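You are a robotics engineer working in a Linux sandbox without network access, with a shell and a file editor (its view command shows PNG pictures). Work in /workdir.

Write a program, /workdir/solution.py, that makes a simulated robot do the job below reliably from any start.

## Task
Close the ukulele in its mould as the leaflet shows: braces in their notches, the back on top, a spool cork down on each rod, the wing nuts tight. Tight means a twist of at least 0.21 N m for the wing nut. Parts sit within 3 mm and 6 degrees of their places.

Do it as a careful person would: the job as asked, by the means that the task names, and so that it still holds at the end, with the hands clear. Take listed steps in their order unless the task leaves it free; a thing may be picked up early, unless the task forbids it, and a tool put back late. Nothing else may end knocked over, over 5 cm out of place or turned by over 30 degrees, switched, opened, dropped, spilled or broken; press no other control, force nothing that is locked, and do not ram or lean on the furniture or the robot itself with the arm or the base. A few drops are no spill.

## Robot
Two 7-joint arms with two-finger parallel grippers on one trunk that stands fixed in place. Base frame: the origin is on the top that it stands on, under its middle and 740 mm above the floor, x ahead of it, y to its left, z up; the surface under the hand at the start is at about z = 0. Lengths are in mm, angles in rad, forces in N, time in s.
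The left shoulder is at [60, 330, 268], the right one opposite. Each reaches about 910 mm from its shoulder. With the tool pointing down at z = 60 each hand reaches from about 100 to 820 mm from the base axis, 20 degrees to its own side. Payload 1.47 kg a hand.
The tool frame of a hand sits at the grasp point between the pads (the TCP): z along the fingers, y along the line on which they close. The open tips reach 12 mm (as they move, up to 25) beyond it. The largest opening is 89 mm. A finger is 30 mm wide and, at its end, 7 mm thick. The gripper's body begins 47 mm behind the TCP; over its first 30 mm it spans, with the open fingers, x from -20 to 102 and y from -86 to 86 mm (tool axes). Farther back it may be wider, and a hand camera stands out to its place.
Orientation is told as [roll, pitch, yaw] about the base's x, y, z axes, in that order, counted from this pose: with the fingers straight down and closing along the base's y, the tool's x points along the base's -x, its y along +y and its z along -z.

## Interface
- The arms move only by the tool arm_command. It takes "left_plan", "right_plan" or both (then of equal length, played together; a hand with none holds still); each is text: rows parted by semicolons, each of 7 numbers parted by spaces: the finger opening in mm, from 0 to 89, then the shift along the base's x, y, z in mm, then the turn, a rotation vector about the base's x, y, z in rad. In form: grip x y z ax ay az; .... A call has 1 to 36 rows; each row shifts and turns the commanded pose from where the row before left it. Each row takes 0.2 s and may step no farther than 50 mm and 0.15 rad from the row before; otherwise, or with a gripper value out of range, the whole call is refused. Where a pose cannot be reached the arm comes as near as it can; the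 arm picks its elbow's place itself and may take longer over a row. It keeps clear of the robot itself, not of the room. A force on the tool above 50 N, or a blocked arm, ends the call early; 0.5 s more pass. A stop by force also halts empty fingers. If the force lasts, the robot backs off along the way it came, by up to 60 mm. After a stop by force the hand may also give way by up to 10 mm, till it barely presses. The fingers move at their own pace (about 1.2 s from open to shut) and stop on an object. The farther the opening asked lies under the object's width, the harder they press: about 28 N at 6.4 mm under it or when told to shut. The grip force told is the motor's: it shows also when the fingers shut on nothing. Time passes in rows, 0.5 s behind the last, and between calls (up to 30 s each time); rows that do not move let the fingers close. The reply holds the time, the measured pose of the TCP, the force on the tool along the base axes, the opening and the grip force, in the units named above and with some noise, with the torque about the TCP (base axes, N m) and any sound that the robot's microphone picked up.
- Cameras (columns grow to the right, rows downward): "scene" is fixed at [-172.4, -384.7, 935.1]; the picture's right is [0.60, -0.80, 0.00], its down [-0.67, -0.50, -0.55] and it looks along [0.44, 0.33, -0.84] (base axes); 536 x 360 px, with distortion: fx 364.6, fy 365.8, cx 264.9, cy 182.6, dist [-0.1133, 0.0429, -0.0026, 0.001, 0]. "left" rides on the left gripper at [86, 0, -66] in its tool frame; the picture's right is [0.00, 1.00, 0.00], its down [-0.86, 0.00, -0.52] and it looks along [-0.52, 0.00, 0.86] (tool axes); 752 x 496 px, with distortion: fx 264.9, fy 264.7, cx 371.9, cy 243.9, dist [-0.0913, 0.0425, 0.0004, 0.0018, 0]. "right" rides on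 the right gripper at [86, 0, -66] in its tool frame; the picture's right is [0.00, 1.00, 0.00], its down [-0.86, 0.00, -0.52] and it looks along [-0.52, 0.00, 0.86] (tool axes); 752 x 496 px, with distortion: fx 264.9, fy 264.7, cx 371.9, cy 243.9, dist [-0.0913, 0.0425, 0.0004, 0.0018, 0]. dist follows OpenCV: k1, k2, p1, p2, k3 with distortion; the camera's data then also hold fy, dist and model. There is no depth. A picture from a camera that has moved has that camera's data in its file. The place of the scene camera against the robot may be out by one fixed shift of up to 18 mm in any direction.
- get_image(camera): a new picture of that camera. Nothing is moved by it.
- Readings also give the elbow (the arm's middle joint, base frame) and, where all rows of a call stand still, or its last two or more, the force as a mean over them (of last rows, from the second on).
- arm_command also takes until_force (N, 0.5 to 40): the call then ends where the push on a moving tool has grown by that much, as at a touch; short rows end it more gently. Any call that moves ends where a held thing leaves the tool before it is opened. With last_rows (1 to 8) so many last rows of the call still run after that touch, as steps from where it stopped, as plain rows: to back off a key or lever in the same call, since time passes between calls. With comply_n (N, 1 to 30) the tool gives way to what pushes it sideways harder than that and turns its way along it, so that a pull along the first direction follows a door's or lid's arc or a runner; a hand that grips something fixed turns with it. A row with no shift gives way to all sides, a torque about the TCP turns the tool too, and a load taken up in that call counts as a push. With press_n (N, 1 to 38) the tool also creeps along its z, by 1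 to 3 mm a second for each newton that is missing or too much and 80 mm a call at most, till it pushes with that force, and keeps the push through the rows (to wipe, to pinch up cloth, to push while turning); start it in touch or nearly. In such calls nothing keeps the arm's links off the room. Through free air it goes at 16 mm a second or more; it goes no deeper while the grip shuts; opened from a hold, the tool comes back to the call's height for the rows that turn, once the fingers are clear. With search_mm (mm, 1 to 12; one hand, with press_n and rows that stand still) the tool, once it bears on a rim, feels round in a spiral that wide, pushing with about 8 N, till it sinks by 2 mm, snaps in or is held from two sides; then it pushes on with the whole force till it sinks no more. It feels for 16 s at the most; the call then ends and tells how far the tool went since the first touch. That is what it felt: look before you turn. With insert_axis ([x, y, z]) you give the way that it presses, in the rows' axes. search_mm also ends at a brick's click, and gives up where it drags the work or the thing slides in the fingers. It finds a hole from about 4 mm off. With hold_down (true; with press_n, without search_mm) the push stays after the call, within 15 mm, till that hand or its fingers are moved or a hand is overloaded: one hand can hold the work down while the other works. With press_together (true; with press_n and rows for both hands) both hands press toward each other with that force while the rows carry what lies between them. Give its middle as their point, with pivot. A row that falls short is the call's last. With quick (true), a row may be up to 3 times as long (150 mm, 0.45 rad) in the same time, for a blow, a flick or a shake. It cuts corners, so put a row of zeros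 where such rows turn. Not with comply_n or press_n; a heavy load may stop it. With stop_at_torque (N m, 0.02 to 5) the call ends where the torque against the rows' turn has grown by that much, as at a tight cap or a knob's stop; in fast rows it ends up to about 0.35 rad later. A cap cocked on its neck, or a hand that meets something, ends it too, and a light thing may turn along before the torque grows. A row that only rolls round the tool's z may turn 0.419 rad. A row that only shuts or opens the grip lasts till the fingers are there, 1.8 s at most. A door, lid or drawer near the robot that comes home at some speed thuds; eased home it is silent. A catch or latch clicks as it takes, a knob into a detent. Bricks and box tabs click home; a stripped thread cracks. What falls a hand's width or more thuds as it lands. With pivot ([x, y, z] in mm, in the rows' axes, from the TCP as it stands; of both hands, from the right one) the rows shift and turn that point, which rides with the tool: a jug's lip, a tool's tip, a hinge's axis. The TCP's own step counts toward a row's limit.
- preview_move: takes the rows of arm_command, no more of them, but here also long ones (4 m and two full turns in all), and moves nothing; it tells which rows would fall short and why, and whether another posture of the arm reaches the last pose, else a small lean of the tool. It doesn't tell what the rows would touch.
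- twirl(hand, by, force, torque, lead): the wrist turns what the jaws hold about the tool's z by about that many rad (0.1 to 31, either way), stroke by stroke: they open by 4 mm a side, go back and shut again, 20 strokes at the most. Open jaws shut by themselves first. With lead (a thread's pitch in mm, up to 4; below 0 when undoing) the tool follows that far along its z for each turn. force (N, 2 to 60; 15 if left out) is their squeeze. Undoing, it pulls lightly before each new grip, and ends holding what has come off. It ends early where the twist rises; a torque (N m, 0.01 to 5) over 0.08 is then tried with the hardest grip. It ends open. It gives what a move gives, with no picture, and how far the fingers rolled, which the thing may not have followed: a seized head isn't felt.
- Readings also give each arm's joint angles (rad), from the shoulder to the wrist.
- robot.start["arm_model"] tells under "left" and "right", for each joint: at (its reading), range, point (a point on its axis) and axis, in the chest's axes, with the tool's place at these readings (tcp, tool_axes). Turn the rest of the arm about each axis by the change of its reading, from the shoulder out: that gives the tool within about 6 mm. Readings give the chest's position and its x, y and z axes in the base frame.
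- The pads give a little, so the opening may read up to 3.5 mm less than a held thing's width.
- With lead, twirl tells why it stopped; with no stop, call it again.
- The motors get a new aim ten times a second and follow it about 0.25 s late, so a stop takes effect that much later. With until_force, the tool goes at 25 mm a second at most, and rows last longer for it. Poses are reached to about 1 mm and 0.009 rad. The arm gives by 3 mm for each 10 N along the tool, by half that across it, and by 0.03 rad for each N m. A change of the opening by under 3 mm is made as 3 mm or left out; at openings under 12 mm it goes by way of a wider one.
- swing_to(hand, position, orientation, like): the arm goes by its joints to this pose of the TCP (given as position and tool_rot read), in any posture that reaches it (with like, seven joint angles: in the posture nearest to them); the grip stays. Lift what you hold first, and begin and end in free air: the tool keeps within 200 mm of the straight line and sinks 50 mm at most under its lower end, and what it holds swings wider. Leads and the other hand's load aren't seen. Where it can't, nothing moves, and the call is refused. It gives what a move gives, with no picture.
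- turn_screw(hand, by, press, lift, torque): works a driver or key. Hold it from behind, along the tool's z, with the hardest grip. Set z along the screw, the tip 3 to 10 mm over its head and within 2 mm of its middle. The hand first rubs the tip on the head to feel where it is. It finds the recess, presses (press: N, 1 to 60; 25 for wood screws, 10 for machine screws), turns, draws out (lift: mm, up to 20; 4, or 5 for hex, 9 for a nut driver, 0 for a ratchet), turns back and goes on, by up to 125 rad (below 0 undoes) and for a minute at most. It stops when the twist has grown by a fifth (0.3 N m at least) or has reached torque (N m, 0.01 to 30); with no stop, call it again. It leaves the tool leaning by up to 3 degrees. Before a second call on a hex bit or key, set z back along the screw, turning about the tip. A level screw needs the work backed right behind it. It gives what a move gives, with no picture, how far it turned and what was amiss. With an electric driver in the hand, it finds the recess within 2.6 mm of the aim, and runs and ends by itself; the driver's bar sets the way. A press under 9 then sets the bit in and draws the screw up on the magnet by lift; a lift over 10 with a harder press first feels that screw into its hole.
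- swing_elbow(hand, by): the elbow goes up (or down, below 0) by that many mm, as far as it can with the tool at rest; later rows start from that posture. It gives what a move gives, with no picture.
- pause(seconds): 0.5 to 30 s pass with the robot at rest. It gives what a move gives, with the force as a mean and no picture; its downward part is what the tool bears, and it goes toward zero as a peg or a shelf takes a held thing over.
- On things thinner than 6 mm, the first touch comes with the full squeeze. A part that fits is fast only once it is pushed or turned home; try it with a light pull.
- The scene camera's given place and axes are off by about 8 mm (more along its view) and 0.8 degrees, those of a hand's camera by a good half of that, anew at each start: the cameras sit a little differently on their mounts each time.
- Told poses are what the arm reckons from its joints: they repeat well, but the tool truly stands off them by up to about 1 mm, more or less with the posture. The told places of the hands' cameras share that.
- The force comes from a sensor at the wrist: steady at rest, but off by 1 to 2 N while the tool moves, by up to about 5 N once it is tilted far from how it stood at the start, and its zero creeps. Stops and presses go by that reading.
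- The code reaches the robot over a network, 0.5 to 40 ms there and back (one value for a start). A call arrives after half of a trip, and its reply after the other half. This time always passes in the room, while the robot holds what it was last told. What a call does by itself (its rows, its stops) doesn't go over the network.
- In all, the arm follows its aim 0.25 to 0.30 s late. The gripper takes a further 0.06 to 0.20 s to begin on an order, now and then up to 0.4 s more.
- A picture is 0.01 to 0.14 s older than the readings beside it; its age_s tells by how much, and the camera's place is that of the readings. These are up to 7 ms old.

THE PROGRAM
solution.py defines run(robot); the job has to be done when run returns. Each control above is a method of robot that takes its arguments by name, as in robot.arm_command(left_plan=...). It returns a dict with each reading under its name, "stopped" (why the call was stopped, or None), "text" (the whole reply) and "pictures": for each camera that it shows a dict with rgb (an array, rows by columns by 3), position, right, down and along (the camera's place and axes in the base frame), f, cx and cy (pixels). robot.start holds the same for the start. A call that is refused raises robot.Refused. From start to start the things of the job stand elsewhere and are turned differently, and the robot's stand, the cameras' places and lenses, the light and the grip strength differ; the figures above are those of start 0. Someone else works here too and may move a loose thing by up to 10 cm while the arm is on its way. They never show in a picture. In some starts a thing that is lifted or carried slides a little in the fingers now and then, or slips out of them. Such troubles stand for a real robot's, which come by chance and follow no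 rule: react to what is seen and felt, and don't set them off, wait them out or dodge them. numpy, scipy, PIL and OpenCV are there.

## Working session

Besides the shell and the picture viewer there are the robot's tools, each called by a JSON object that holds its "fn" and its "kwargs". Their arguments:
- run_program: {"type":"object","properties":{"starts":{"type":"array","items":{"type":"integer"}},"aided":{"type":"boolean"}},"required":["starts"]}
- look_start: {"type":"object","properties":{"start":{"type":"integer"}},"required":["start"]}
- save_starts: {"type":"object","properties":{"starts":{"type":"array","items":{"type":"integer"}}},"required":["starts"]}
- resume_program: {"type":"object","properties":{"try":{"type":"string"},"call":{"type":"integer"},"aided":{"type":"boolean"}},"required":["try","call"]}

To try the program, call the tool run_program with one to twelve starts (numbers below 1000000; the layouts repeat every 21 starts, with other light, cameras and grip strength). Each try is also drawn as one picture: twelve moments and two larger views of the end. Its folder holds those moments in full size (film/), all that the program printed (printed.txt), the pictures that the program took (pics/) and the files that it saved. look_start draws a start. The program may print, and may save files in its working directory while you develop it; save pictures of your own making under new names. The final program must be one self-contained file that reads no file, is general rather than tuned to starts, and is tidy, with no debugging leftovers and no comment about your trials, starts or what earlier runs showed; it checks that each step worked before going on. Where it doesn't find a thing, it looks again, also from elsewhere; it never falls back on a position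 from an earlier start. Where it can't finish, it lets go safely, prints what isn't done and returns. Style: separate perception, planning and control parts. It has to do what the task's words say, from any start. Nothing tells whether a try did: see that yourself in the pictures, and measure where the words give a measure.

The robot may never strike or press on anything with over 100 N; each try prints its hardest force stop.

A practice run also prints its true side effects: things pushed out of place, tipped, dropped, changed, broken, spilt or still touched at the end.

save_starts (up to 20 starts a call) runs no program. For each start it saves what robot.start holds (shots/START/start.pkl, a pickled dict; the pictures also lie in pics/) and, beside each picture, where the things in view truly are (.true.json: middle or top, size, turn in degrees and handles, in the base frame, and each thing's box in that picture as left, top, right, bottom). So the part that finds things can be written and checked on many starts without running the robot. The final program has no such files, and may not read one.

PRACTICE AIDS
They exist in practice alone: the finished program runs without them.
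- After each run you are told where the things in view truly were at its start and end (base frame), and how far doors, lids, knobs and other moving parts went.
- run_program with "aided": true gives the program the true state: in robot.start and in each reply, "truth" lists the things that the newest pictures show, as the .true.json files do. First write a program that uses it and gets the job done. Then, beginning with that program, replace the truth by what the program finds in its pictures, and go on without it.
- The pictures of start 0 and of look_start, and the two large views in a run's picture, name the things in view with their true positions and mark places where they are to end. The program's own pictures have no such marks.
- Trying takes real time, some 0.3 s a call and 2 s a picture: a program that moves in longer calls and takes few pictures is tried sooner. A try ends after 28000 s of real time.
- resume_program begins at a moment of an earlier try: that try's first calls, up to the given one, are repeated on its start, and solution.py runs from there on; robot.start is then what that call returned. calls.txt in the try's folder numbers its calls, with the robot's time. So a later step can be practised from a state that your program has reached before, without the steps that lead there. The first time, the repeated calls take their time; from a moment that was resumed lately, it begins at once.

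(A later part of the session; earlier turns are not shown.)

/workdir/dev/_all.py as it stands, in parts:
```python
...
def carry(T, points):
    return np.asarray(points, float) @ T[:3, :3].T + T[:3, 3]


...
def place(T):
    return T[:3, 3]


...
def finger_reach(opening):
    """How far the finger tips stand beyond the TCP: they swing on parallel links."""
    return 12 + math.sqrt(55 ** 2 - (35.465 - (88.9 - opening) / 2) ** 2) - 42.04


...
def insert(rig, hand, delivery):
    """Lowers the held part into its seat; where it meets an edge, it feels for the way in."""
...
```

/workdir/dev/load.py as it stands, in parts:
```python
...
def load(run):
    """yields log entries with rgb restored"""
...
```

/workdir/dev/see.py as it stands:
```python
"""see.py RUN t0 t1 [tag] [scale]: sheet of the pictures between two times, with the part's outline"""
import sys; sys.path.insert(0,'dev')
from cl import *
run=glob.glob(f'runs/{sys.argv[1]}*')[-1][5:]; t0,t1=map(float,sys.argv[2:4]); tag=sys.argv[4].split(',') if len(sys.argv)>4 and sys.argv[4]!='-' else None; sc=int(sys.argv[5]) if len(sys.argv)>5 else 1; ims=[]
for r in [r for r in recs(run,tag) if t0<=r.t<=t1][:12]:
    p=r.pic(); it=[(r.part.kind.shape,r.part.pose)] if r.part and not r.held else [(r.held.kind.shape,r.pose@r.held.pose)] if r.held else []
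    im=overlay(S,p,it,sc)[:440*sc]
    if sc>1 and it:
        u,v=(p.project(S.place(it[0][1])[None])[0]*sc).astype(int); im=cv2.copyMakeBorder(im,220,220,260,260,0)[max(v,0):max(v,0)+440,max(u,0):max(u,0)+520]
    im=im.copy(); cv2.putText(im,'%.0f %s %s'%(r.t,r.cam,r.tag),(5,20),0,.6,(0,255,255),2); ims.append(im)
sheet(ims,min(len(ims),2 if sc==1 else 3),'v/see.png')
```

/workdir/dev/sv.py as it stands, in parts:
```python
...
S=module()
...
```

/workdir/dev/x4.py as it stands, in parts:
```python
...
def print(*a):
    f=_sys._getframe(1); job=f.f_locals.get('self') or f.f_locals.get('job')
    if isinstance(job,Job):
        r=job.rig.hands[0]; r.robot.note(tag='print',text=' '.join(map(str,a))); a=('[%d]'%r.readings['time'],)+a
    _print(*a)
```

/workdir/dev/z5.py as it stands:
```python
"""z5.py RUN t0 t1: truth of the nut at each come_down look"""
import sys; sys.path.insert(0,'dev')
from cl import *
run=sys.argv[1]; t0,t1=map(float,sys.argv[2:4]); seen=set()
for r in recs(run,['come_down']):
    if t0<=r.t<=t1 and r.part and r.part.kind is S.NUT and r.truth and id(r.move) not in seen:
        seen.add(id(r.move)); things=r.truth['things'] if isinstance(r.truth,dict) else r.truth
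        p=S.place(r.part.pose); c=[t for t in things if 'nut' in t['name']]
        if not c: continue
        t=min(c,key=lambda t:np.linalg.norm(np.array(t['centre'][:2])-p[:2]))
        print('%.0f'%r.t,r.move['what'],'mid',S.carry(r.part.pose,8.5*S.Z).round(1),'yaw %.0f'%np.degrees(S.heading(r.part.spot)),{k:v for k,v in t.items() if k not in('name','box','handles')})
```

{"fn": "run_program", "kwargs": {"starts": [118,120,121,122,123,125,126,127,135], "aided": true}}

```text
start 118: the program ran to its end; ended at 1599 s after 919 calls; force stops 0; side effects: none; picture: runs/030_start118/film.png
truly, at the start (base frame, mm): middle brace middle [98.0, 210.0, 7.0], turned 90.0 degrees; short brace middle [104.0, 113.0, 7.0], turned 155.0 degrees; long brace middle [184.0, -19.0, 10.0], turned -159.0 degrees; ukulele back middle [362.0, 304.0, 13.0], turned -179.0 degrees; clamp spool middle [451.0, -159.0, 9.0], turned -168.0 degrees; clamp spool middle [115.0, -79.0, 9.0], turned -113.0 degrees; clamp spool middle [174.0, -250.0, 9.0], turned -114.0 degrees; clamp spool middle [265.0, -218.0, 9.0], turned -137.0 degrees; clamp spool middle [349.0, -198.0, 9.0], turned 137.0 degrees; wing nut middle [427.0, -222.0, 7.0], turned -134.0 degrees; wing nut middle [100.0, 13.0, 7.0], turned -3.0 degrees; wing nut middle [569.0, -216.0, 7.0], turned 2.0 degrees; wing nut middle [517.0, -234.0, 7.0], turned 29.0 degrees; wing nut middle [404.0, -274.0, 7.0], turned -90.0 degrees; rectifier valve middle [418.0, -339.0, 57.0], turned -90.0 degrees; power valve middle [333.0, -339.0, 49.0], turned -90.0 degrees
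truly, at the end (base frame, mm): ukulele back middle [358.0, 40.0, 83.0], turned -90.0 degrees; clamp spool middle [431.0, 119.0, 82.0], turned -65.0 degrees; clamp spool middle [448.0, -14.0, 82.0], turned -177.0 degrees; clamp spool middle [286.0, 118.0, 82.0], turned -105.0 degrees; clamp spool middle [358.0, -91.0, 82.0], turned 125.0 degrees; wing nut middle [448.0, -15.0, 99.0], turned 97.0 degrees; wing nut middle [358.0, -90.0, 99.0], turned 97.0 degrees; wing nut middle [286.0, 118.0, 99.0], turned -172.0 degrees; wing nut middle [526.0, -184.0, 9.0], turned 55.0 degrees; rectifier valve middle [418.0, -339.0, 57.0], turned -90.0 degrees; small valve middle [418.0, -393.0, 43.0], turned -90.0 degrees; power valve middle [333.0, -339.0, 49.0], turned -90.0 degrees; ukulele leaflet middle [619.0, 41.0, 133.0], turned -90.0 degrees; valve block middle [333.0, -365.0, 10.0], turned -90.0 degrees; small valve middle [333.0, -393.0, 43.0], turned -90.0 degrees; power valve middle [248.0, -339.0, 49.0], turned -90.0 degrees
[1125] Trying again: the wing nut has slipped out
[1158] Trying again: the wing nut has slipped out
[1194] Trying again: the fingers missed the wing nut
[1210] Trying again: the fingers missed the wing nut
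[1225] Trying again: the fingers missed the wing nut
[1242] Trying again: the fingers missed the wing nut
[1260] Trying again: the fingers missed the wing nut
[1276] Trying again: the fingers missed the wing nut
[1293] Trying again: the fingers missed the wing nut
[1312] Trying again: the fingers missed the wing nut
[1327] Trying again: the fingers missed the wing nut
[1342] Trying again: the fingers missed the wing nut
[1359] Trying again: the fingers missed the wing nut
[1377] Trying again: the fingers missed the wing nut
[1395] Trying again: the fingers missed the wing nut
[1413] Trying again: the fingers missed the wing nut
[1428] Trying again: the fingers missed the wing nut
[1446] Trying again: the fingers missed the wing nut
[1464] Trying again: the fingers missed the wing nut
[1479] Trying again: the fingers missed the wing nut
[1496] Trying again: the fingers missed the wing nut
[1514] Trying again: the fingers missed the wing nut
[1531] Trying again: the fingers missed the wing nut
[1549] Trying again: the fingers missed the wing nut
[1564] Trying again: the fingers missed the wing nut
[1578] Trying again: the fingers missed the wing nut
[1595] Trying again: the fingers missed the wing nut
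[1599] Giving up: no wing nut gets into its place
[1599] Not in place: wing nut
real s 2295 cpu 156

start 120: the program ran to its end; ended at 1577 s after 938 calls; force stops 0; side effects: none; picture: runs/030_start120/film.png
truly, at the start (base frame, mm): middle brace middle [88.0, -140.0, 7.0], turned -172.0 degrees; short brace middle [51.0, 200.0, 7.0], turned 63.0 degrees; long brace middle [164.0, -162.0, 11.0], turned -166.0 degrees; ukulele back middle [328.0, 258.0, 13.0], turned -180.0 degrees; clamp spool middle [177.0, -303.0, 9.0], turned -16.0 degrees; clamp spool middle [338.0, -234.0, 9.0], turned 119.0 degrees; clamp spool middle [5.0, -219.0, 9.0], turned 120.0 degrees; clamp spool middle [272.0, -252.0, 9.0], turned -14.0 degrees; clamp spool middle [456.0, -276.0, 9.0], turned -25.0 degrees; wing nut middle [94.0, -50.0, 7.0], turned 175.0 degrees; wing nut middle [218.0, -181.0, 7.0], turned 52.0 degrees; wing nut middle [523.0, -345.0, 7.0], turned 144.0 degrees; wing nut middle [621.0, -253.0, 7.0], turned 156.0 degrees; wing nut middle [244.0, -314.0, 7.0], turned 85.0 degrees; rectifier valve middle [368.0, -389.0, 57.0], turned -90.0 degrees; power valve middle [283.0, -389.0, 49.0], turned -90.0 degrees
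truly, at the end (base frame, mm): ukulele back middle [307.0, -11.0, 83.0], turned -90.0 degrees; clamp spool middle [398.0, -65.0, 82.0], turned 5.0 degrees; clamp spool middle [380.0, 68.0, 82.0], turned -119.0 degrees; clamp spool middle [218.0, -65.0, 82.0], turned -42.0 degrees; clamp spool middle [236.0, 68.0, 82.0], turned -28.0 degrees; clamp spool middle [308.0, -141.0, 82.0], turned -167.0 degrees; wing nut middle [218.0, -65.0, 99.0], turned 153.0 degrees; wing nut middle [380.0, 68.0, 99.0], turned 6.0 degrees; wing nut middle [236.0, 68.0, 99.0], turned 12.0 degrees; wing nut middle [398.0, -65.0, 99.0], turned 132.0 degrees; wing nut middle [308.0, -140.0, 99.0], turned -54.0 degrees; rectifier valve middle [368.0, -389.0, 57.0], turned -90.0 degrees; small valve middle [368.0, -443.0, 43.0], turned -90.0 degrees; power valve middle [283.0, -389.0, 49.0], turned -90.0 degrees; small valve middle [283.0, -443.0, 43.0], turned -90.0 degrees; valve block middle [283.0, -415.0, 10.0], turned -90.0 degrees
[369] Trying again: the spool does not go into its place
[1280] Trying again: no wing nut that can be taken is to be seen
[1360] Trying again: no wing nut that can be taken is to be seen
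[1576] The ukulele is closed and clamped.
real s 2369 cpu 123

start 121: the program ran to its end; ended at 1265 s after 792 calls; force stops 0; side effects: none; picture: runs/030_start121/film.png
truly, at the start (base frame, mm): middle brace middle [278.0, -49.0, 7.0], turned 99.0 degrees; short brace middle [175.0, 326.0, 9.0], turned -145.0 degrees; long brace middle [124.0, 60.0, 7.0], turned -173.0 degrees; ukulele back middle [363.0, 393.0, 13.0], turned -178.0 degrees; clamp spool middle [19.0, -146.0, 9.0], turned -163.0 degrees; clamp spool middle [404.0, -77.0, 9.0], turned -13.0 degrees; clamp spool middle [393.0, -149.0, 9.0], turned -158.0 degrees; clamp spool middle [487.0, -151.0, 9.0], turned -172.0 degrees; clamp spool middle [526.0, -224.0, 9.0], turned 142.0 degrees; wing nut middle [111.0, 181.0, 7.0], turned 142.0 degrees; wing nut middle [102.0, -50.0, 7.0], turned -10.0 degrees; wing nut middle [496.0, 52.0, 7.0], turned 82.0 degrees; wing nut middle [208.0, -96.0, 7.0], turned 133.0 degrees; wing nut middle [627.0, -151.0, 7.0], turned -17.0 degrees; rectifier valve middle [418.0, -239.0, 57.0], turned -90.0 degrees; power valve middle [333.0, -239.0, 49.0], turned -90.0 degrees
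truly, at the end (base frame, mm): ukulele back middle [358.0, 140.0, 83.0], turned -90.0 degrees; clamp spool middle [285.0, 219.0, 82.0], turned 172.0 degrees; clamp spool middle [431.0, 218.0, 82.0], turned -60.0 degrees; clamp spool middle [267.0, 85.0, 82.0], turned -151.0 degrees; clamp spool middle [448.0, 85.0, 82.0], turned -73.0 degrees; clamp spool middle [358.0, 9.0, 82.0], turned -110.0 degrees; wing nut middle [268.0, 85.0, 99.0], turned -24.0 degrees; wing nut middle [286.0, 218.0, 99.0], turned 66.0 degrees; wing nut middle [448.0, 85.0, 99.0], turned -51.0 degrees; wing nut middle [358.0, 10.0, 99.0], turned -85.0 degrees; wing nut middle [430.0, 218.0, 99.0], turned 68.0 degrees; ukulele leaflet middle [617.0, 140.0, 133.0], turned -90.0 degrees
[278] Trying again: the short brace does not go into its place
[1265] The ukulele is closed and clamped.
real s 1949 cpu 75

start 122: the program ran to its end; ended at 1326 s after 792 calls; force stops 0; side effects: none; picture: runs/030_start122/film.png
truly, at the start (base frame, mm): middle brace middle [159.0, 585.0, 7.0], turned -5.0 degrees; short brace middle [142.0, 759.0, 7.0], turned -170.0 degrees; long brace middle [32.0, 432.0, 7.0], turned -68.0 degrees; ukulele back middle [370.0, 783.0, 13.0], turned 174.0 degrees; clamp spool middle [99.0, 531.0, 9.0], turned -55.0 degrees; clamp spool middle [320.0, 279.0, 9.0], turned -29.0 degrees; clamp spool middle [667.0, 270.0, 9.0], turned -19.0 degrees; clamp spool middle [480.0, 252.0, 9.0], turned 69.0 degrees; clamp spool middle [575.0, 224.0, 9.0], turned -149.0 degrees; wing nut middle [118.0, 170.0, 7.0], turned 128.0 degrees; wing nut middle [266.0, 348.0, 7.0], turned 48.0 degrees; wing nut middle [215.0, 238.0, 7.0], turned -135.0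 degrees; wing nut middle [504.0, 151.0, 7.0], turned 66.0 degrees; wing nut middle [412.0, 313.0, 7.0], turned -107.0 degrees; rectifier valve middle [418.0, 161.0, 57.0], turned -90.0 degrees; small valve middle [418.0, 107.0, 43.0], turned -90.0 degrees
truly, at the end (base frame, mm): ukulele back middle [359.0, 539.0, 83.0], turned -90.0 degrees; clamp spool middle [449.0, 485.0, 82.0], turned 173.0 degrees; clamp spool middle [431.0, 618.0, 82.0], turned -166.0 degrees; clamp spool middle [267.0, 485.0, 82.0], turned 33.0 degrees; clamp spool middle [358.0, 409.0, 82.0], turned 129.0 degrees; wing nut middle [430.0, 618.0, 99.0], turned 93.0 degrees; rectifier valve middle [418.0, 161.0, 57.0], turned -90.0 degrees; power valve middle [333.0, 161.0, 49.0], turned -90.0 degrees; spares board middle [333.0, -355.0, 10.0], turned -90.0 degrees; ukulele leaflet middle [617.0, 540.0, 133.0], turned -90.0 degrees; amplifier leaflet middle [617.0, -110.0, 133.0], turned -90.0 degrees; small valve middle [418.0, 107.0, 43.0], turned -90.0 degrees; power valve middle [248.0, 161.0, 49.0], turned -90.0 degrees; small valve middle [333.0, 107.0, 43.0], turned -90.0 degrees; valve block middle [333.0, 135.0, 10.0], turned -90.0 degrees
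[924] Trying again: the wing nut has slipped out
[1326] The ukulele is closed and clamped.
real s 1987 cpu 86

start 123: the program ran to its end; ended at 1635 s after 998 calls; force stops 0; side effects: none; picture: runs/030_start123/film.png
truly, at the start (base frame, mm): middle brace middle [132.0, 164.0, 7.0], turned 31.0 degrees; short brace middle [173.0, -84.0, 10.0], turned -89.0 degrees; long brace middle [237.0, 60.0, 7.0], turned -4.0 degrees; ukulele back middle [369.0, 335.0, 13.0], turned 172.0 degrees; clamp spool middle [213.0, -217.0, 9.0], turned -48.0 degrees; clamp spool middle [78.0, -90.0, 9.0], turned -27.0 degrees; clamp spool middle [352.0, -189.0, 9.0], turned 48.0 degrees; clamp spool middle [109.0, -193.0, 9.0], turned -40.0 degrees; clamp spool middle [517.0, -241.0, 9.0], turned -71.0 degrees; wing nut middle [480.0, -83.0, 7.0], turned 102.0 degrees; wing nut middle [106.0, 83.0, 7.0], turned 26.0 degrees; wing nut middle [565.0, -310.0, 7.0], turned -127.0 degrees; wing nut middle [267.0, -151.0, 7.0], turned -76.0 degrees; wing nut middle [485.0, -157.0, 7.0], turned -140.0 degrees; rectifier valve middle [418.0, -339.0, 57.0], turned -90.0 degrees; ukulele leaflet middle [617.0, 40.0, 133.0], turned -90.0 degrees
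truly, at the end (base frame, mm): ukulele back middle [358.0, 40.0, 83.0], turned -90.0 degrees; clamp spool middle [286.0, 118.0, 82.0], turned -87.0 degrees; clamp spool middle [430.0, 118.0, 82.0], turned -3.0 degrees; clamp spool middle [358.0, -91.0, 82.0], turned 117.0 degrees; clamp spool middle [449.0, -15.0, 82.0], turned -161.0 degrees; clamp spool middle [268.0, -15.0, 82.0], turned -51.0 degrees; wing nut middle [430.0, 118.0, 99.0], turned -81.0 degrees; wing nut middle [448.0, -15.0, 99.0], turned -169.0 degrees; wing nut middle [268.0, -15.0, 99.0], turned -51.0 degrees; wing nut middle [286.0, 118.0, 99.0], turned -170.0 degrees; wing nut middle [358.0, -91.0, 99.0], turned -79.0 degrees; rectifier valve middle [418.0, -339.0, 57.0], turned -90.0 degrees; small valve middle [418.0, -393.0, 43.0], turned -90.0 degrees; power valve middle [333.0, -339.0, 49.0], turned -90.0 degrees; small valve middle [333.0, -393.0, 43.0], turned -90.0 degrees; power valve middle [248.0, -339.0, 49.0], turned -90.0 degrees
[178] Trying again: the middle brace has slipped out
[297] Trying again: the long brace does not slide on
[363] Trying again: the long brace does not slide on
[420] Trying again: the long brace does not slide on
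[1171] Trying again: the wing nut has slipped out
[1277] Trying again: the wing nut has slipped out
[1453] Trying again: the wing nut has slipped out
[1634] The ukulele is closed and clamped.
real s 2264 cpu 128

start 125: the program ran to its end; ended at 1293 s after 767 calls; force stops 0; side effects: none; picture: runs/030_start125/film.png
truly, at the start (base frame, mm): middle brace middle [213.0, -94.0, 10.0], turned 39.0 degrees; short brace middle [129.0, 245.0, 7.0], turned 26.0 degrees; long brace middle [105.0, 30.0, 7.0], turned 32.0 degrees; ukulele back middle [362.0, 292.0, 13.0], turned -172.0 degrees; clamp spool middle [234.0, -220.0, 9.0], turned 177.0 degrees; clamp spool middle [593.0, -270.0, 9.0], turned 12.0 degrees; clamp spool middle [459.0, -161.0, 9.0], turned 41.0 degrees; clamp spool middle [541.0, -351.0, 9.0], turned -30.0 degrees; clamp spool middle [528.0, -224.0, 9.0], turned 171.0 degrees; wing nut middle [120.0, -112.0, 7.0], turned 98.0 degrees; wing nut middle [368.0, -248.0, 7.0], turned -70.0 degrees; wing nut middle [38.0, -99.0, 7.0], turned -32.0 degrees; wing nut middle [484.0, 1.0, 7.0], turned 79.0 degrees; rectifier valve middle [418.0, -339.0, 57.0], turned -90.0 degrees; power valve middle [333.0, -339.0, 49.0], turned -90.0 degrees; power valve middle [248.0, -339.0, 49.0], turned -90.0 degrees
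truly, at the end (base frame, mm): ukulele back middle [359.0, 40.0, 83.0], turned -90.0 degrees; clamp spool middle [431.0, 119.0, 82.0], turned 77.0 degrees; clamp spool middle [358.0, -91.0, 82.0], turned 110.0 degrees; clamp spool middle [286.0, 119.0, 82.0], turned -133.0 degrees; clamp spool middle [449.0, -15.0, 82.0], turned -31.0 degrees; clamp spool middle [268.0, -15.0, 82.0], turned -38.0 degrees; wing nut middle [358.0, -90.0, 99.0], turned -53.0 degrees; wing nut middle [448.0, -15.0, 99.0], turned 162.0 degrees; wing nut middle [286.0, 118.0, 99.0], turned -173.0 degrees; wing nut middle [268.0, -15.0, 99.0], turned -54.0 degrees; wing nut middle [430.0, 118.0, 99.0], turned -85.0 degrees; rectifier valve middle [418.0, -339.0, 57.0], turned -90.0 degrees; small valve middle [418.0, -393.0, 43.0], turned -90.0 degrees; power valve middle [333.0, -339.0, 49.0], turned -90.0 degrees; small valve middle [333.0, -393.0, 43.0], turned -90.0 degrees; power valve middle [248.0, -339.0, 49.0], turned -90.0 degrees
[239] Trying again: the short brace does not go into its place
[1292] The ukulele is closed and clamped.
real s 1899 cpu 73

start 126: the program ran to its end; ended at 1363 s after 812 calls; force stops 0; side effects: none; picture: runs/030_start126/film.png
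truly, at the start (base frame, mm): middle brace middle [67.0, -102.0, 7.0], turned 156.0 degrees; short brace middle [80.0, 180.0, 7.0], turned -18.0 degrees; long brace middle [105.0, 88.0, 9.0], turned 94.0 degrees; ukulele back middle [325.0, 328.0, 13.0], turned 176.0 degrees; clamp spool middle [330.0, -85.0, 9.0], turned -157.0 degrees; clamp spool middle [-17.0, -84.0, 9.0], turned -76.0 degrees; clamp spool middle [551.0, -240.0, 9.0], turned 87.0 degrees; clamp spool middle [248.0, -218.0, 9.0], turned -149.0 degrees; clamp spool middle [393.0, -136.0, 9.0], turned -100.0 degrees; wing nut middle [256.0, -139.0, 7.0], turned 50.0 degrees; wing nut middle [199.0, -119.0, 7.0], turned -173.0 degrees; wing nut middle [54.0, -220.0, 7.0], turned 164.0 degrees; wing nut middle [590.0, -121.0, 7.0], turned -38.0 degrees; wing nut middle [373.0, -206.0, 7.0], turned 66.0 degrees; rectifier valve middle [368.0, -289.0, 57.0], turned -90.0 degrees; power valve middle [283.0, -289.0, 49.0], turned -90.0 degrees
truly, at the end (base frame, mm): ukulele back middle [309.0, 90.0, 83.0], turned -90.0 degrees; clamp spool middle [308.0, -40.0, 82.0], turned -127.0 degrees; clamp spool middle [398.0, 35.0, 82.0], turned -41.0 degrees; clamp spool middle [218.0, 35.0, 82.0], turned -95.0 degrees; clamp spool middle [235.0, 168.0, 82.0], turned 96.0 degrees; clamp spool middle [380.0, 169.0, 82.0], turned -59.0 degrees; wing nut middle [236.0, 168.0, 99.0], turned -20.0 degrees; wing nut middle [308.0, -40.0, 99.0], turned 125.0 degrees; wing nut middle [218.0, 35.0, 99.0], turned 126.0 degrees; wing nut middle [398.0, 35.0, 99.0], turned -54.0 degrees; wing nut middle [380.0, 168.0, 99.0], turned -102.0 degrees; rectifier valve middle [368.0, -289.0, 57.0], turned -90.0 degrees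; small valve middle [368.0, -343.0, 43.0], turned -90.0 degrees; power valve middle [283.0, -289.0, 49.0], turned -90.0 degrees; small valve middle [283.0, -343.0, 43.0], turned -90.0 degrees; amplifier leaflet middle [567.0, -560.0, 133.0], turned -90.0 degrees
[443] Trying again: the wing nut has slipped out
[630] Trying again: the wing nut has slipped out
[1005] Trying again: the wing nut has slipped out
[1363] The ukulele is closed and clamped.
real s 2002 cpu 93

start 127: the program ran to its end; ended at 1704 s after 1022 calls; force stops 0; side effects: none; picture: runs/030_start127/film.png
truly, at the start (base frame, mm): middle brace middle [110.0, 109.0, 7.0], turned 23.0 degrees; short brace middle [163.0, 69.0, 7.0], turned 1.0 degrees; long brace middle [240.0, 24.0, 9.0], turned 179.0 degrees; ukulele back middle [405.0, 278.0, 13.0], turned 171.0 degrees; clamp spool middle [206.0, -261.0, 9.0], turned -95.0 degrees; clamp spool middle [541.0, -328.0, 9.0], turned -19.0 degrees; clamp spool middle [127.0, -244.0, 9.0], turned -2.0 degrees; clamp spool middle [365.0, -160.0, 9.0], turned 11.0 degrees; wing nut middle [298.0, -254.0, 7.0], turned -57.0 degrees; wing nut middle [443.0, -133.0, 7.0], turned 117.0 degrees; wing nut middle [403.0, -229.0, 7.0], turned -162.0 degrees; wing nut middle [285.0, -138.0, 7.0], turned 132.0 degrees; wing nut middle [458.0, -208.0, 7.0], turned -123.0 degrees; ukulele leaflet middle [601.0, -64.0, 133.0], turned -88.0 degrees; brace rest middle [216.0, 63.0, 4.0], turned -86.0 degrees; power valve middle [333.0, -339.0, 49.0], turned -90.0 degrees
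truly, at the end (base frame, mm): ukulele back middle [358.0, 40.0, 83.0], turned -90.0 degrees; clamp spool middle [430.0, 119.0, 82.0], turned -51.0 degrees; clamp spool middle [286.0, 118.0, 82.0], turned 164.0 degrees; clamp spool middle [358.0, -90.0, 82.0], turned -157.0 degrees; clamp spool middle [449.0, -15.0, 82.0], turned -143.0 degrees; clamp spool middle [267.0, -15.0, 82.0], turned -98.0 degrees; wing nut middle [430.0, 118.0, 99.0], turned -144.0 degrees; wing nut middle [358.0, -90.0, 99.0], turned -173.0 degrees; wing nut middle [268.0, -15.0, 99.0], turned 8.0 degrees; wing nut middle [448.0, -15.0, 99.0], turned -83.0 degrees; wing nut middle [286.0, 118.0, 99.0], turned 7.0 degrees; rectifier valve middle [418.0, -339.0, 57.0], turned -90.0 degrees; small valve middle [418.0, -393.0, 43.0], turned -90.0 degrees; power valve middle [333.0, -339.0, 49.0], turned -90.0 degrees; small valve middle [333.0, -393.0, 43.0], turned -90.0 degrees; power valve middle [248.0, -339.0, 49.0], turned -90.0 degrees
[186] Trying again: the short brace has slipped out
[245] Trying again: the fingers missed the short brace
[1125] Trying again: the wing nut has slipped out
[1156] Trying again: the wing nut has slipped out
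[1274] Trying again: the wing nut has slipped out
[1560] Trying again: the wing nut has slipped out
[1704] The ukulele is closed and clamped.
real s 2418 cpu 139

start 135: the program ran to its end; ended at 1226 s after 758 calls; force stops 0; side effects: none; picture: runs/030_start135/film.png
truly, at the start (base frame, mm): middle brace middle [126.0, 130.0, 7.0], turned 16.0 degrees; short brace middle [66.0, 154.0, 7.0], turned 12.0 degrees; long brace middle [53.0, -199.0, 7.0], turned 160.0 degrees; ukulele back middle [355.0, 332.0, 13.0], turned 179.0 degrees; clamp spool middle [88.0, -58.0, 9.0], turned 133.0 degrees; clamp spool middle [508.0, -331.0, 9.0], turned 119.0 degrees; clamp spool middle [366.0, -246.0, 9.0], turned 1.0 degrees; clamp spool middle [658.0, -232.0, 9.0], turned 156.0 degrees; clamp spool middle [549.0, -217.0, 9.0], turned -175.0 degrees; wing nut middle [221.0, -275.0, 7.0], turned -109.0 degrees; wing nut middle [226.0, -211.0, 7.0], turned -177.0 degrees; wing nut middle [267.0, -128.0, 7.0], turned 42.0 degrees; wing nut middle [132.0, -162.0, 7.0], turned 97.0 degrees; wing nut middle [467.0, -172.0, 7.0], turned -19.0 degrees; rectifier valve middle [418.0, -339.0, 57.0], turned -90.0 degrees; power valve middle [333.0, -339.0, 49.0], turned -90.0 degrees
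truly, at the end (base frame, mm): ukulele back middle [358.0, 40.0, 83.0], turned -90.0 degrees; clamp spool middle [430.0, 118.0, 82.0], turned 136.0 degrees; clamp spool middle [357.0, -91.0, 82.0], turned -51.0 degrees; clamp spool middle [286.0, 119.0, 82.0], turned 98.0 degrees; clamp spool middle [268.0, -15.0, 82.0], turned -85.0 degrees; clamp spool middle [449.0, -15.0, 82.0], turned -70.0 degrees; wing nut middle [448.0, -15.0, 99.0], turned 95.0 degrees; wing nut middle [268.0, -15.0, 99.0], turned -49.0 degrees; wing nut middle [430.0, 118.0, 99.0], turned -85.0 degrees; wing nut middle [358.0, -90.0, 99.0], turned 123.0 degrees; wing nut middle [286.0, 118.0, 99.0], turned 160.0 degrees; rectifier valve middle [418.0, -339.0, 57.0], turned -90.0 degrees; small valve middle [418.0, -393.0, 43.0], turned -90.0 degrees; power valve middle [333.0, -339.0, 49.0], turned -90.0 degrees; small valve middle [333.0, -393.0, 43.0], turned -90.0 degrees; power valve middle [248.0, -339.0, 49.0], turned -90.0 degrees
[1225] The ukulele is closed and clamped.
real s 1836 cpu 75
```

```bash
cd /workdir; export OMP_NUM_THREADS=1 OPENBLAS_NUM_THREADS=1; python3 dev/z5.py 030_start118 1090 1330 | cut -c1-230; python3 dev/lg.py 030_start118 1158 1226 | cut -c1-130 | grep -v "swi \|look"; python3 dev/see.py 030_start118 1170 1260 come_down 4
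```

```text
1092 wing nut2 [ 425 -190] r c8.3 stand mid [ 429.2 -195.8    5.5] yaw 33 {'centre': [429.0, -195.0, 6.0], 'size': [33.0, 14.0, 17.0], 'yaw': 32.0, 'tilt': 121, 'foot_top_z': [-5.0, 16.0]}
1117 wing nut0 [ 548 -280] r c1.4 seat mid [ 547.8 -280.1    8.5] yaw 60 {'centre': [546.0, -279.0, 9.0], 'size': [33.0, 14.0, 17.0], 'yaw': 59.0, 'tilt': 0, 'foot_top_z': [0.0, 17.0]}
1142 wing nut2 [ 524 -188] r c8.7 stand mid [ 522.7 -194.8    5.5] yaw -12 {'centre': [523.0, -195.0, 7.0], 'size': [33.0, 14.0, 17.0], 'yaw': -13.0, 'tilt': 90, 'foot_top_z': [-5.0, 18.0]}
1151 wing nut4 [ 525 -186] r c14.2 carry mid [ 523.5 -194.2    5.5] yaw -12 {'centre': [523.0, -195.0, 7.0], 'size': [33.0, 14.0, 17.0], 'yaw': -13.0, 'tilt': 90, 'foot_top_z': [-5.0, 18.0]}
1186 wing nut0 [ 526 -185] r c10.5 carry mid [ 526.1 -185.3    8.5] yaw 56 {'centre': [526.0, -184.0, 9.0], 'size': [33.0, 14.0, 17.0], 'yaw': 56.0, 'tilt': 0, 'foot_top_z': [0.0, 17.0]}
1202 wing nut0 [ 527 -185] r c13.1 carry mid [ 526.5 -184.8    8.5] yaw 54 {'centre': [526.0, -184.0, 9.0], 'size': [33.0, 14.0, 17.0], 'yaw': 56.0, 'tilt': 0, 'foot_top_z': [0.0, 17.0]}
1218 wing nut0 [ 527 -184] r c15.3 carry mid [ 526.5 -184.     8.6] yaw 54 {'centre': [526.0, -184.0, 9.0], 'size': [33.0, 14.0, 17.0], 'yaw': 56.0, 'tilt': 0, 'foot_top_z': [0.0, 17.0]}
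1235 wing nut0 [ 526 -185] r c11.2 carry mid [ 526.3 -184.9    8.5] yaw 54 {'centre': [526.0, -184.0, 9.0], 'size': [33.0, 14.0, 17.0], 'yaw': 56.0, 'tilt': 0, 'foot_top_z': [0.0, 17.0]}
1253 wing nut0 [ 527 -184] r c18.2 carry mid [ 526.8 -184.1    8.4] yaw 57 {'centre': [526.0, -184.0, 9.0], 'size': [33.0, 14.0, 17.0], 'yaw': 56.0, 'tilt': 0, 'foot_top_z': [0.0, 17.0]}
1268 wing nut0 [ 526 -184] r c19.8 carry mid [ 526.  -184.     8.5] yaw 55 {'centre': [526.0, -184.0, 9.0], 'size': [33.0, 14.0, 17.0], 'yaw': 56.0, 'tilt': 0, 'foot_top_z': [0.0, 17.0]}
1286 wing nut0 [ 526 -185] r c14.6 carry mid [ 526.4 -184.9    8.5] yaw 55 {'centre': [526.0, -184.0, 9.0], 'size': [33.0, 14.0, 17.0], 'yaw': 56.0, 'tilt': 0, 'foot_top_z': [0.0, 17.0]}
1304 wing nut0 [ 527 -184] r c23.0 carry mid [ 527.  -184.3    8.3] yaw 55 {'centre': [526.0, -184.0, 9.0], 'size': [33.0, 14.0, 17.0], 'yaw': 56.0, 'tilt': 0, 'foot_top_z': [0.0, 17.0]}
1319 wing nut0 [ 527 -184] r c24.7 carry mid [ 526.5 -184.     8.5] yaw 55 {'centre': [526.0, -184.0, 9.0], 'size': [33.0, 14.0, 17.0], 'yaw': 56.0, 'tilt': 0, 'foot_top_z': [0.0, 17.0]}
1158.4 r arm 5 g0 d[  0.   0. 130.] a0.00  -> [ 522.3 -210.    87.4] y1.55 o0.0 F[-0.7  0.  -0.3] Tz-0.03  the held thing left the
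1158   !! Trying again: the wing nut has slipped out
1159.9 r pau  -> [ 522.4 -209.9   87.4] y1.55 o0.0 F[-0.6 -0.1  0.1] Tz-0.03 
1161.5 r arm 1 g42 d[0. 0. 0.] a0.00  -> [ 522.4 -209.9   87.4] y1.55 o42.0 F[-0.7  0.   0.1] Tz-0.04 
1163.8 r arm 5 g42 d[ 0.1  0.1 45. ] a0.00 until=15 -> [ 522.3 -210.3  132.8] y1.55 o42.0 F[-0.7  0.  -0.2] Tz-0.05 
1177 snap26 wing nut0 [ 526 -185] r c10.5 carry
1180.6 r arm 1 g22 d[0. 0. 0.] a0.00  -> [ 541.6 -138.1  232. ] y1.19 o22.0 F[-0.8  0.2 -0.1] Tz0.04 
1187.7 r arm 3 g22 d[  0.3   0.4 -87. ] a0.00  -> [ 525.  -187.3   82.1] y-2.17 o22.0 F[-0.6  0.  -0.2] Tz-0.06 
1192.0 r arm 9 g22 d[  0.3   0.7 -42. ] a-0.03 until=4 -> [ 525.3 -187.4   39.9] y-2.20 o22.0 F[-0.8  0.  -0.3] Tz-0.05 
1193.3 r arm 1 g0 d[0. 0. 0.] a0.00  -> [ 524.5 -187.3   40.1] y-2.20 o7.5 F[-0.7  0.2  1. ] Tz0.04 
1194.5 r arm 1 g22 d[0. 0. 0.] a0.00  -> [ 524.5 -187.3   40. ] y-2.20 o22.0 F[-0.7 -0.1 -0.3] Tz-0.04 
1194   !! Trying again: the fingers missed the wing nut
1199.2 r arm 11 g22 d[ -0.3  -0.2 105.4] a0.00 until=15 -> [ 525.1 -188.   145. ] y-2.20 o22.0 F[-0.7  0.2 -0.3] Tz-0.06 
1199 snap27 wing nut0 [ 527 -185] r c13.1 carry
1203.4 r arm 3 g22 d[  0.4   0.4 -87. ] a0.00  -> [ 521.1 -193.    80.8] y-2.19 o22.0 F[-0.5 -0.1 -0.1] Tz-0.05 
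1208.4 r arm 9 g22 d[  0.1   0.7 -41.9] a0.01 until=4 -> [ 521.5 -192.4   39.2] y-2.19 o22.0 F[-0.6 -0.1  0. ] Tz-0.05 
1209.6 r arm 1 g0 d[0. 0. 0.] a0.00  -> [ 520.6 -192.1   38.9] y-2.19 o0.0 F[-0.9 -0.3 -0.1] Tz-0.08 
1210.7 r arm 1 g22 d[0. 0. 0.] a0.00  -> [ 520.6 -192.2   38.9] y-2.19 o22.0 F[-0.7 -0.1 -0.3] Tz-0.06 
1211   !! Trying again: the fingers missed the wing nut
1214.9 r arm 10 g22 d[-0.5 -0.5 90.1] a-0.00 until=15 -> [ 520.5 -192.9  129. ] y-2.19 o22.0 F[-0.6 -0.2 -0.3] Tz-0.06 
1215 snap28 wing nut0 [ 527 -184] r c15.3 carry
1219.0 r arm 3 g22 d[  0.3   0.4 -87. ] a0.00  -> [ 525.3 -187.1   81.8] y-2.19 o22.0 F[-0.6  0.2 -0.6] Tz-0.05 
1223.3 r arm 9 g22 d[ -0.3  -0.8 -42. ] a-0.00 until=4 -> [ 524.6 -187.5   40.4] y-2.19 o22.0 F[-0.6  0.  -0.4] Tz-0.04 
1224.4 r arm 1 g0 d[0. 0. 0.] a0.00  -> [ 524.5 -187.8   40.2] y-2.19 o6.8 F[-0.6 -0.5 -0.1] Tz0.02 
1225.6 r arm 1 g22 d[0. 0. 0.] a0.00  -> [ 524.4 -187.8   40.1] y-2.19 o22.0 F[-0.5 -0.1 -0.3] Tz-0.04 
1226   !! Trying again: the fingers missed the wing nut
```

View /workdir/v/see.png

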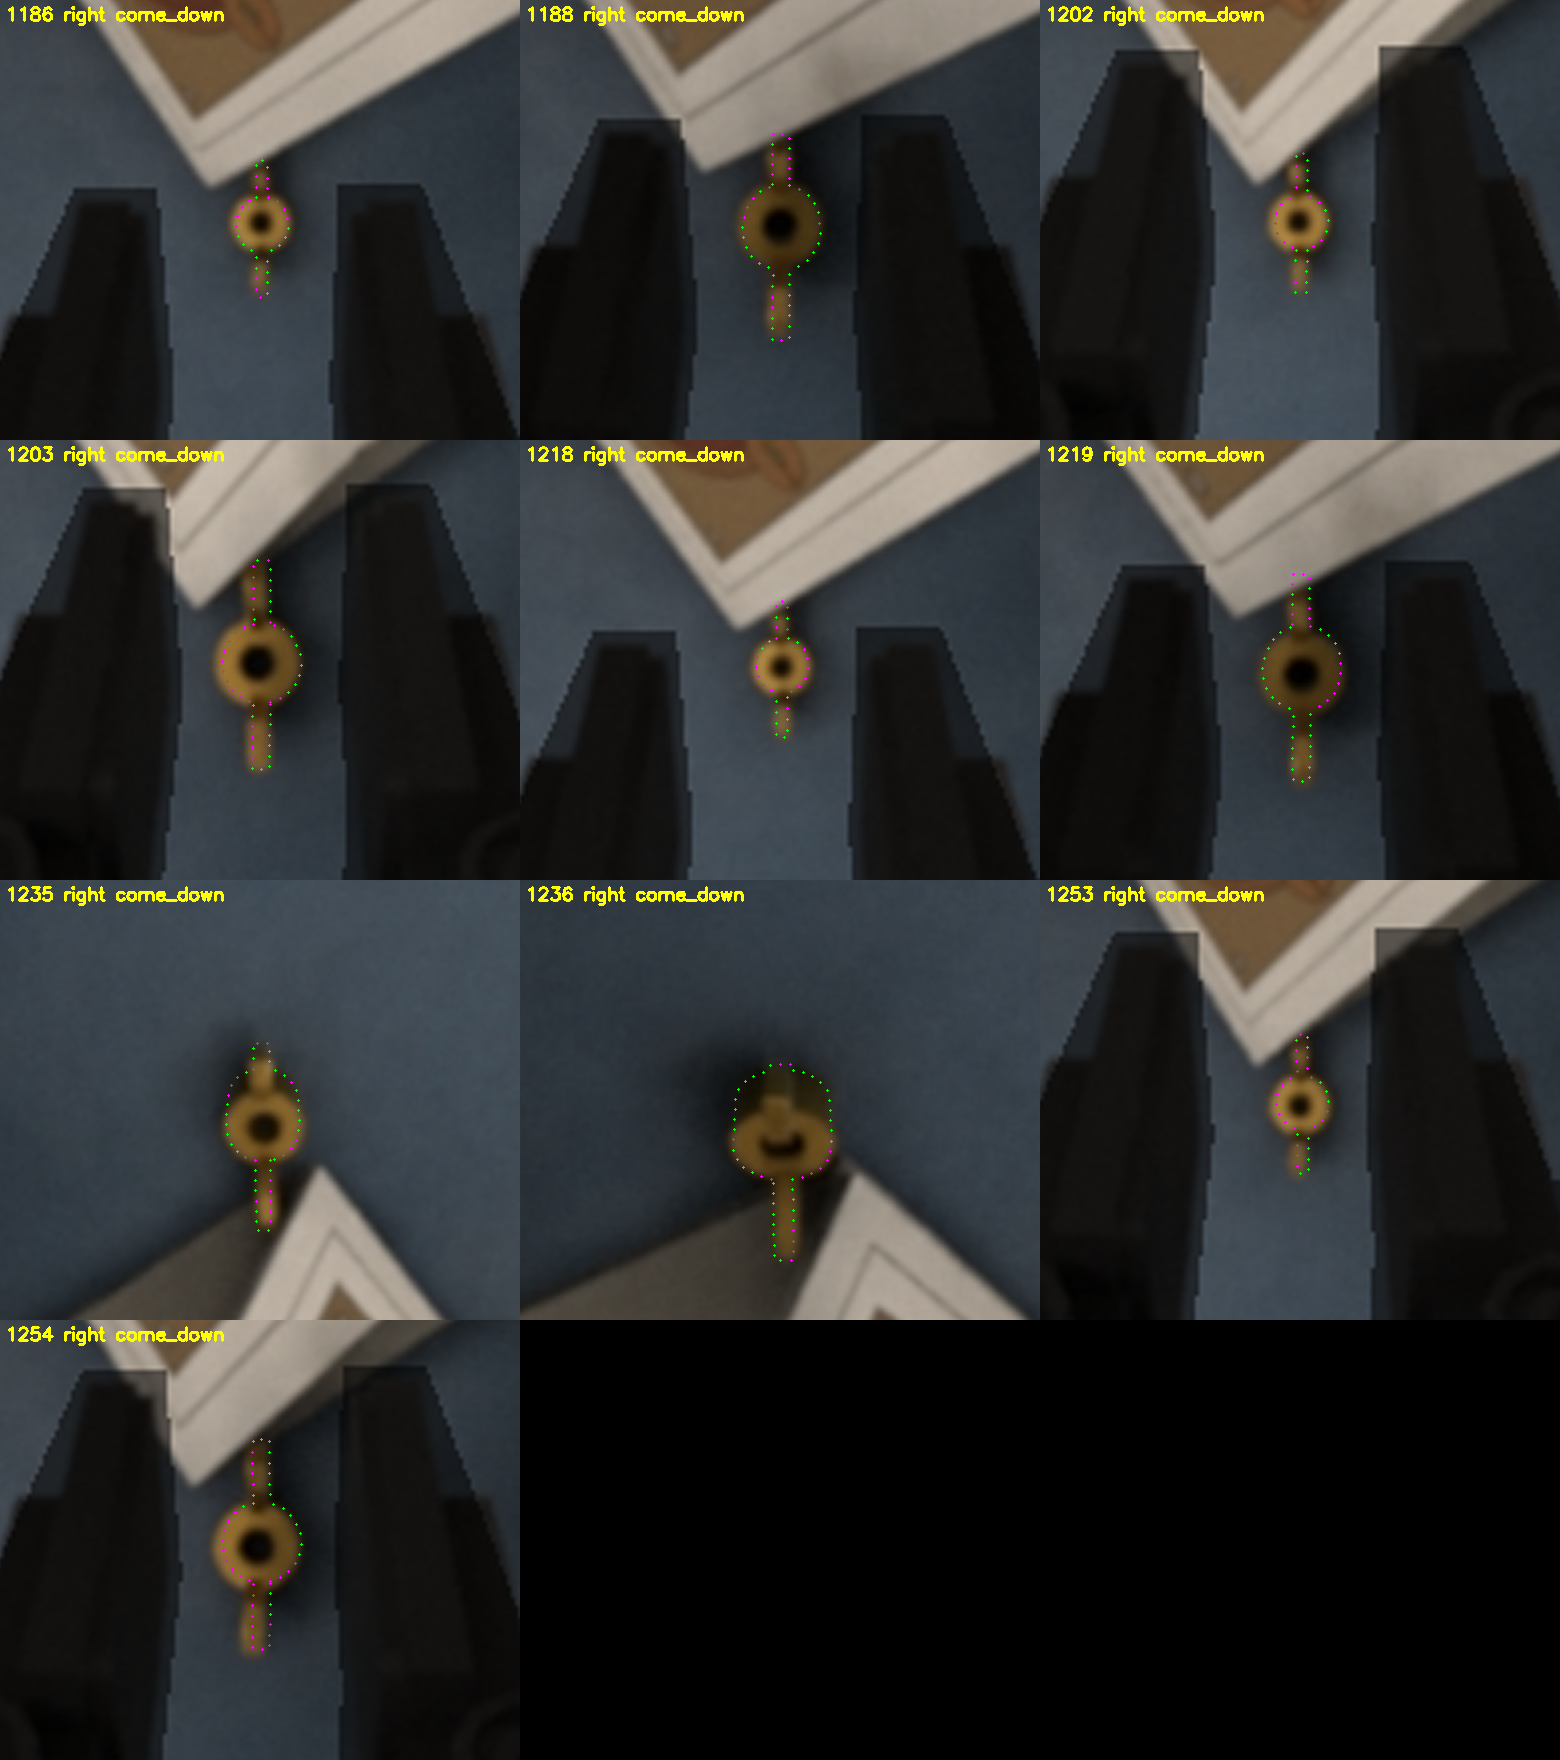

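```bash
cd /workdir; export OMP_NUM_THREADS=1 OPENBLAS_NUM_THREADS=1; python3 dev/lg.py 030_start118 1177 1600 | grep "snap\|1 g0 d\[0. 0. 0.\]" | cut -c1-110 | paste - - | awk '{$1=$1};1' | cut -c1-190; python3 - <<'E'
import sys; sys.path.insert(0,'dev')
from cl import *
L=pickle.load(open('runs/030_start118/log.pkl','rb'))
for l in [l for l in L if l[0]=='note' and l[1]['tag']=='move'][26:36]:
    T=l[1]['reach']; g=l[1]['grasp']; print(l[1]['what'],'pitch %.2f'%np.arcsin(T[2,0]),'tool in part',S.place(g).round(1),'y axis',g[:3,1].round(2), 'tip',S.carry(g,(0,0,S.finger_reach(3))).round(1))
E
```

```text
1177 snap26 wing nut0 [ 526 -185] r c10.5 carry 1193.3 r arm 1 g0 d[0. 0. 0.] a0.00 -> [ 524.5 -187.3 40.1] y-2.20 o7.5 F[-0.7 0.2 1. ] Tz0.04
1199 snap27 wing nut0 [ 527 -185] r c13.1 carry 1209.6 r arm 1 g0 d[0. 0. 0.] a0.00 -> [ 520.6 -192.1 38.9] y-2.19 o0.0 F[-0.9 -0.3 -0.1] Tz-0.08
1215 snap28 wing nut0 [ 527 -184] r c15.3 carry 1224.4 r arm 1 g0 d[0. 0. 0.] a0.00 -> [ 524.5 -187.8 40.2] y-2.19 o6.8 F[-0.6 -0.5 -0.1] Tz0.02
1230 snap29 wing nut0 [ 526 -185] r c11.2 carry 1241.2 r arm 1 g0 d[0. 0. 0.] a0.00 -> [ 525.6 -185.4 39.9] y1.00 o9.2 F[-0.8 -0.7 0.1] Tz0.04
1247 snap30 wing nut0 [ 527 -184] r c18.2 carry 1259.4 r arm 1 g0 d[0. 0. 0.] a0.00 -> [ 520.8 -191.7 38.7] y-2.17 o0.0 F[-0.6 -0.9 -0.2] Tz-0.07
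1265 snap31 wing nut0 [ 526 -184] r c19.8 carry 1274.8 r arm 1 g0 d[0. 0. 0.] a0.00 -> [ 524.6 -187.1 40. ] y-2.19 o6.8 F[-0.9 -0.4 0.1] Tz0.02
1281 snap32 wing nut0 [ 526 -185] r c14.6 carry 1292.2 r arm 1 g0 d[0. 0. 0.] a0.00 -> [ 526.1 -185.8 39.8] y0.96 o9.2 F[-0.7 -1.1 0.4] Tz0.04
1298 snap33 wing nut0 [ 527 -184] r c23.0 carry 1310.9 r arm 1 g0 d[0. 0. 0.] a0.00 -> [ 521.3 -191.9 38.5] y-2.19 o0.0 F[-0.8 -0.6 -0.4] Tz-0.04
1316 snap34 wing nut0 [ 527 -184] r c24.7 carry 1326.0 r arm 1 g0 d[0. 0. 0.] a0.00 -> [ 525.2 -187.4 39.6] y-2.20 o6.8 F[-0.4 -0.9 0.1] Tz0.01
1332 snap35 wing nut0 [ 526 -185] r c27.0 carry 1341.2 r arm 1 g0 d[0. 0. 0.] a0.00 -> [ 520.5 -193. 38.8] y-2.19 o0.0 F[-0.5 -0.4 -0.6] Tz-0.03
1346 snap36 wing nut0 [ 526 -185] r c18.4 carry 1358.8 r arm 1 g0 d[0. 0. 0.] a0.00 -> [ 526.3 -186.3 39.7] y0.98 o8.5 F[-0.5 -1.4 0. ] Tz0.03
1364 snap37 wing nut0 [ 527 -184] r c29.3 carry 1376.7 r arm 1 g0 d[0. 0. 0.] a0.00 -> [ 524.7 -187.7 40.4] y-2.20 o6.0 F[-0.6 -1.3 -0.3] Tz0.01
1382 snap38 wing nut0 [ 526 -185] r c21.6 carry 1394.0 r arm 1 g0 d[0. 0. 0.] a0.00 -> [ 526. -185.6 40. ] y0.96 o8.8 F[ 0. -1.3 -0.3] Tz0.05
1400 snap39 wing nut0 [ 527 -184] r c32.4 carry 1412.2 r arm 1 g0 d[0. 0. 0.] a0.00 -> [ 524.5 -187.8 39.5] y-2.19 o5.6 F[-0.5 -1.3 -0.3] Tz0.02
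1418 snap40 wing nut0 [ 526 -185] r c33.7 carry 1427.5 r arm 1 g0 d[0. 0. 0.] a0.00 -> [ 520.5 -193. 39.1] y-2.18 o0.0 F[-0.6 -0.8 -0.5] Tz-0.02
1433 snap41 wing nut0 [ 526 -184] r c24.9 carry 1445.0 r arm 1 g0 d[0. 0. 0.] a0.00 -> [ 526.4 -186.1 40. ] y1.01 o8.1 F[-0.8 -1.5 -0.1] Tz0.03
1451 snap42 wing nut0 [ 527 -184] r c36.9 carry 1463.1 r arm 1 g0 d[0. 0. 0.] a0.00 -> [ 521.2 -192.3 39.4] y-2.17 o0.0 F[-0.8 -0.8 -0.2] Tz-0.04
1468 snap43 wing nut0 [ 526 -184] r c38.7 carry 1478.4 r arm 1 g0 d[0. 0. 0.] a0.00 -> [ 524.8 -187.8 40.1] y-2.19 o5.6 F[-0.9 -0.2 0.1] Tz0.04
1484 snap44 wing nut0 [ 526 -185] r c28.1 carry 1495.2 r arm 1 g0 d[0. 0. 0.] a0.00 -> [ 526.1 -185.7 39.7] y0.97 o8.5 F[-1.3 -1.1 0.8] Tz0.05
1501 snap45 wing nut0 [ 527 -184] r c41.7 carry 1513.0 r arm 1 g0 d[0. 0. 0.] a0.00 -> [ 525. -187.4 40.4] y-2.18 o5.6 F[-0.5 -1.5 0.3] Tz0.01
1519 snap46 wing nut0 [ 526 -185] r c31.3 carry 1530.4 r arm 1 g0 d[0. 0. 0.] a0.00 -> [ 526.2 -186. 39.9] y0.95 o7.5 F[-1.3 -1.3 0.4] Tz0.03
1536 snap47 wing nut0 [ 527 -184] r c43.9 carry 1548.8 r arm 1 g0 d[0. 0. 0.] a0.00 -> [ 521.3 -191.4 39.2] y-2.19 o0.0 F[-1.1 -1.1 -0.3] Tz-0.03
1554 snap48 wing nut0 [ 527 -184] r c46.6 carry 1562.9 r arm 1 g0 d[0. 0. 0.] a0.00 -> [ 521.2 -192.2 39. ] y-2.19 o0.0 F[-0.9 -0.9 -0.5] Tz-0.02
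1568 snap49 wing nut0 [ 527 -184] r c48.4 carry 1577.7 r arm 1 g0 d[0. 0. 0.] a0.00 -> [ 525.1 -187.2 40.2] y-2.19 o5.6 F[-1. -0.1 -0.4] Tz0.04
1584 snap50 wing nut0 [ 526 -185] r c50.5 carry 1593.9 r arm 1 g0 d[0. 0. 0.] a0.00 -> [ 520.5 -192.6 39.2] y-2.17 o0.0 F[-1.1 -1.2 -0.6] Tz-0.03
wing nut0 [ 526 -185] r c10.5 carry pitch 0.55 tool in part [-3.4  0.  38.7] y axis [-0. -1.  0.] tip [ 9.4 -0.  17.8]
wing nut0 [ 527 -185] r c13.1 carry pitch 0.80 tool in part [-9.9  0.  37.8] y axis [-0. -1.  0.] tip [ 7.7 -0.  20.7]
wing nut0 [ 527 -184] r c15.3 carry pitch 0.55 tool in part [-3.4  0.  38.7] y axis [-0. -1.  0.] tip [ 9.4 -0.  17.8]
wing nut0 [ 526 -185] r c11.2 carry pitch -0.50 tool in part [-2.1  0.  38.6] y axis [0. 1. 0.] tip [ 9.7  0.  17.2]
wing nut0 [ 527 -184] r c18.2 carry pitch 0.80 tool in part [-9.9  0.  37.8] y axis [-0. -1.  0.] tip [ 7.7 -0.  20.7]
wing nut0 [ 526 -184] r c19.8 carry pitch 0.55 tool in part [-3.4  0.  38.7] y axis [-0. -1.  0.] tip [ 9.4 -0.  17.8]
wing nut0 [ 526 -185] r c14.6 carry pitch -0.50 tool in part [-2.1  0.  38.6] y axis [0. 1. 0.] tip [ 9.7  0.  17.2]
wing nut0 [ 527 -184] r c23.0 carry pitch 0.80 tool in part [-9.9  0.  37.8] y axis [-0. -1.  0.] tip [ 7.7 -0.  20.7]
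wing nut0 [ 527 -184] r c24.7 carry pitch 0.55 tool in part [-3.4  0.  38.7] y axis [-0. -1.  0.] tip [ 9.4 -0.  17.8]
wing nut0 [ 526 -185] r c27.0 carry pitch 0.80 tool in part [-9.9  0.  37.8] y axis [-0. -1.  0.] tip [ 7.7 -0.  20.7]
```

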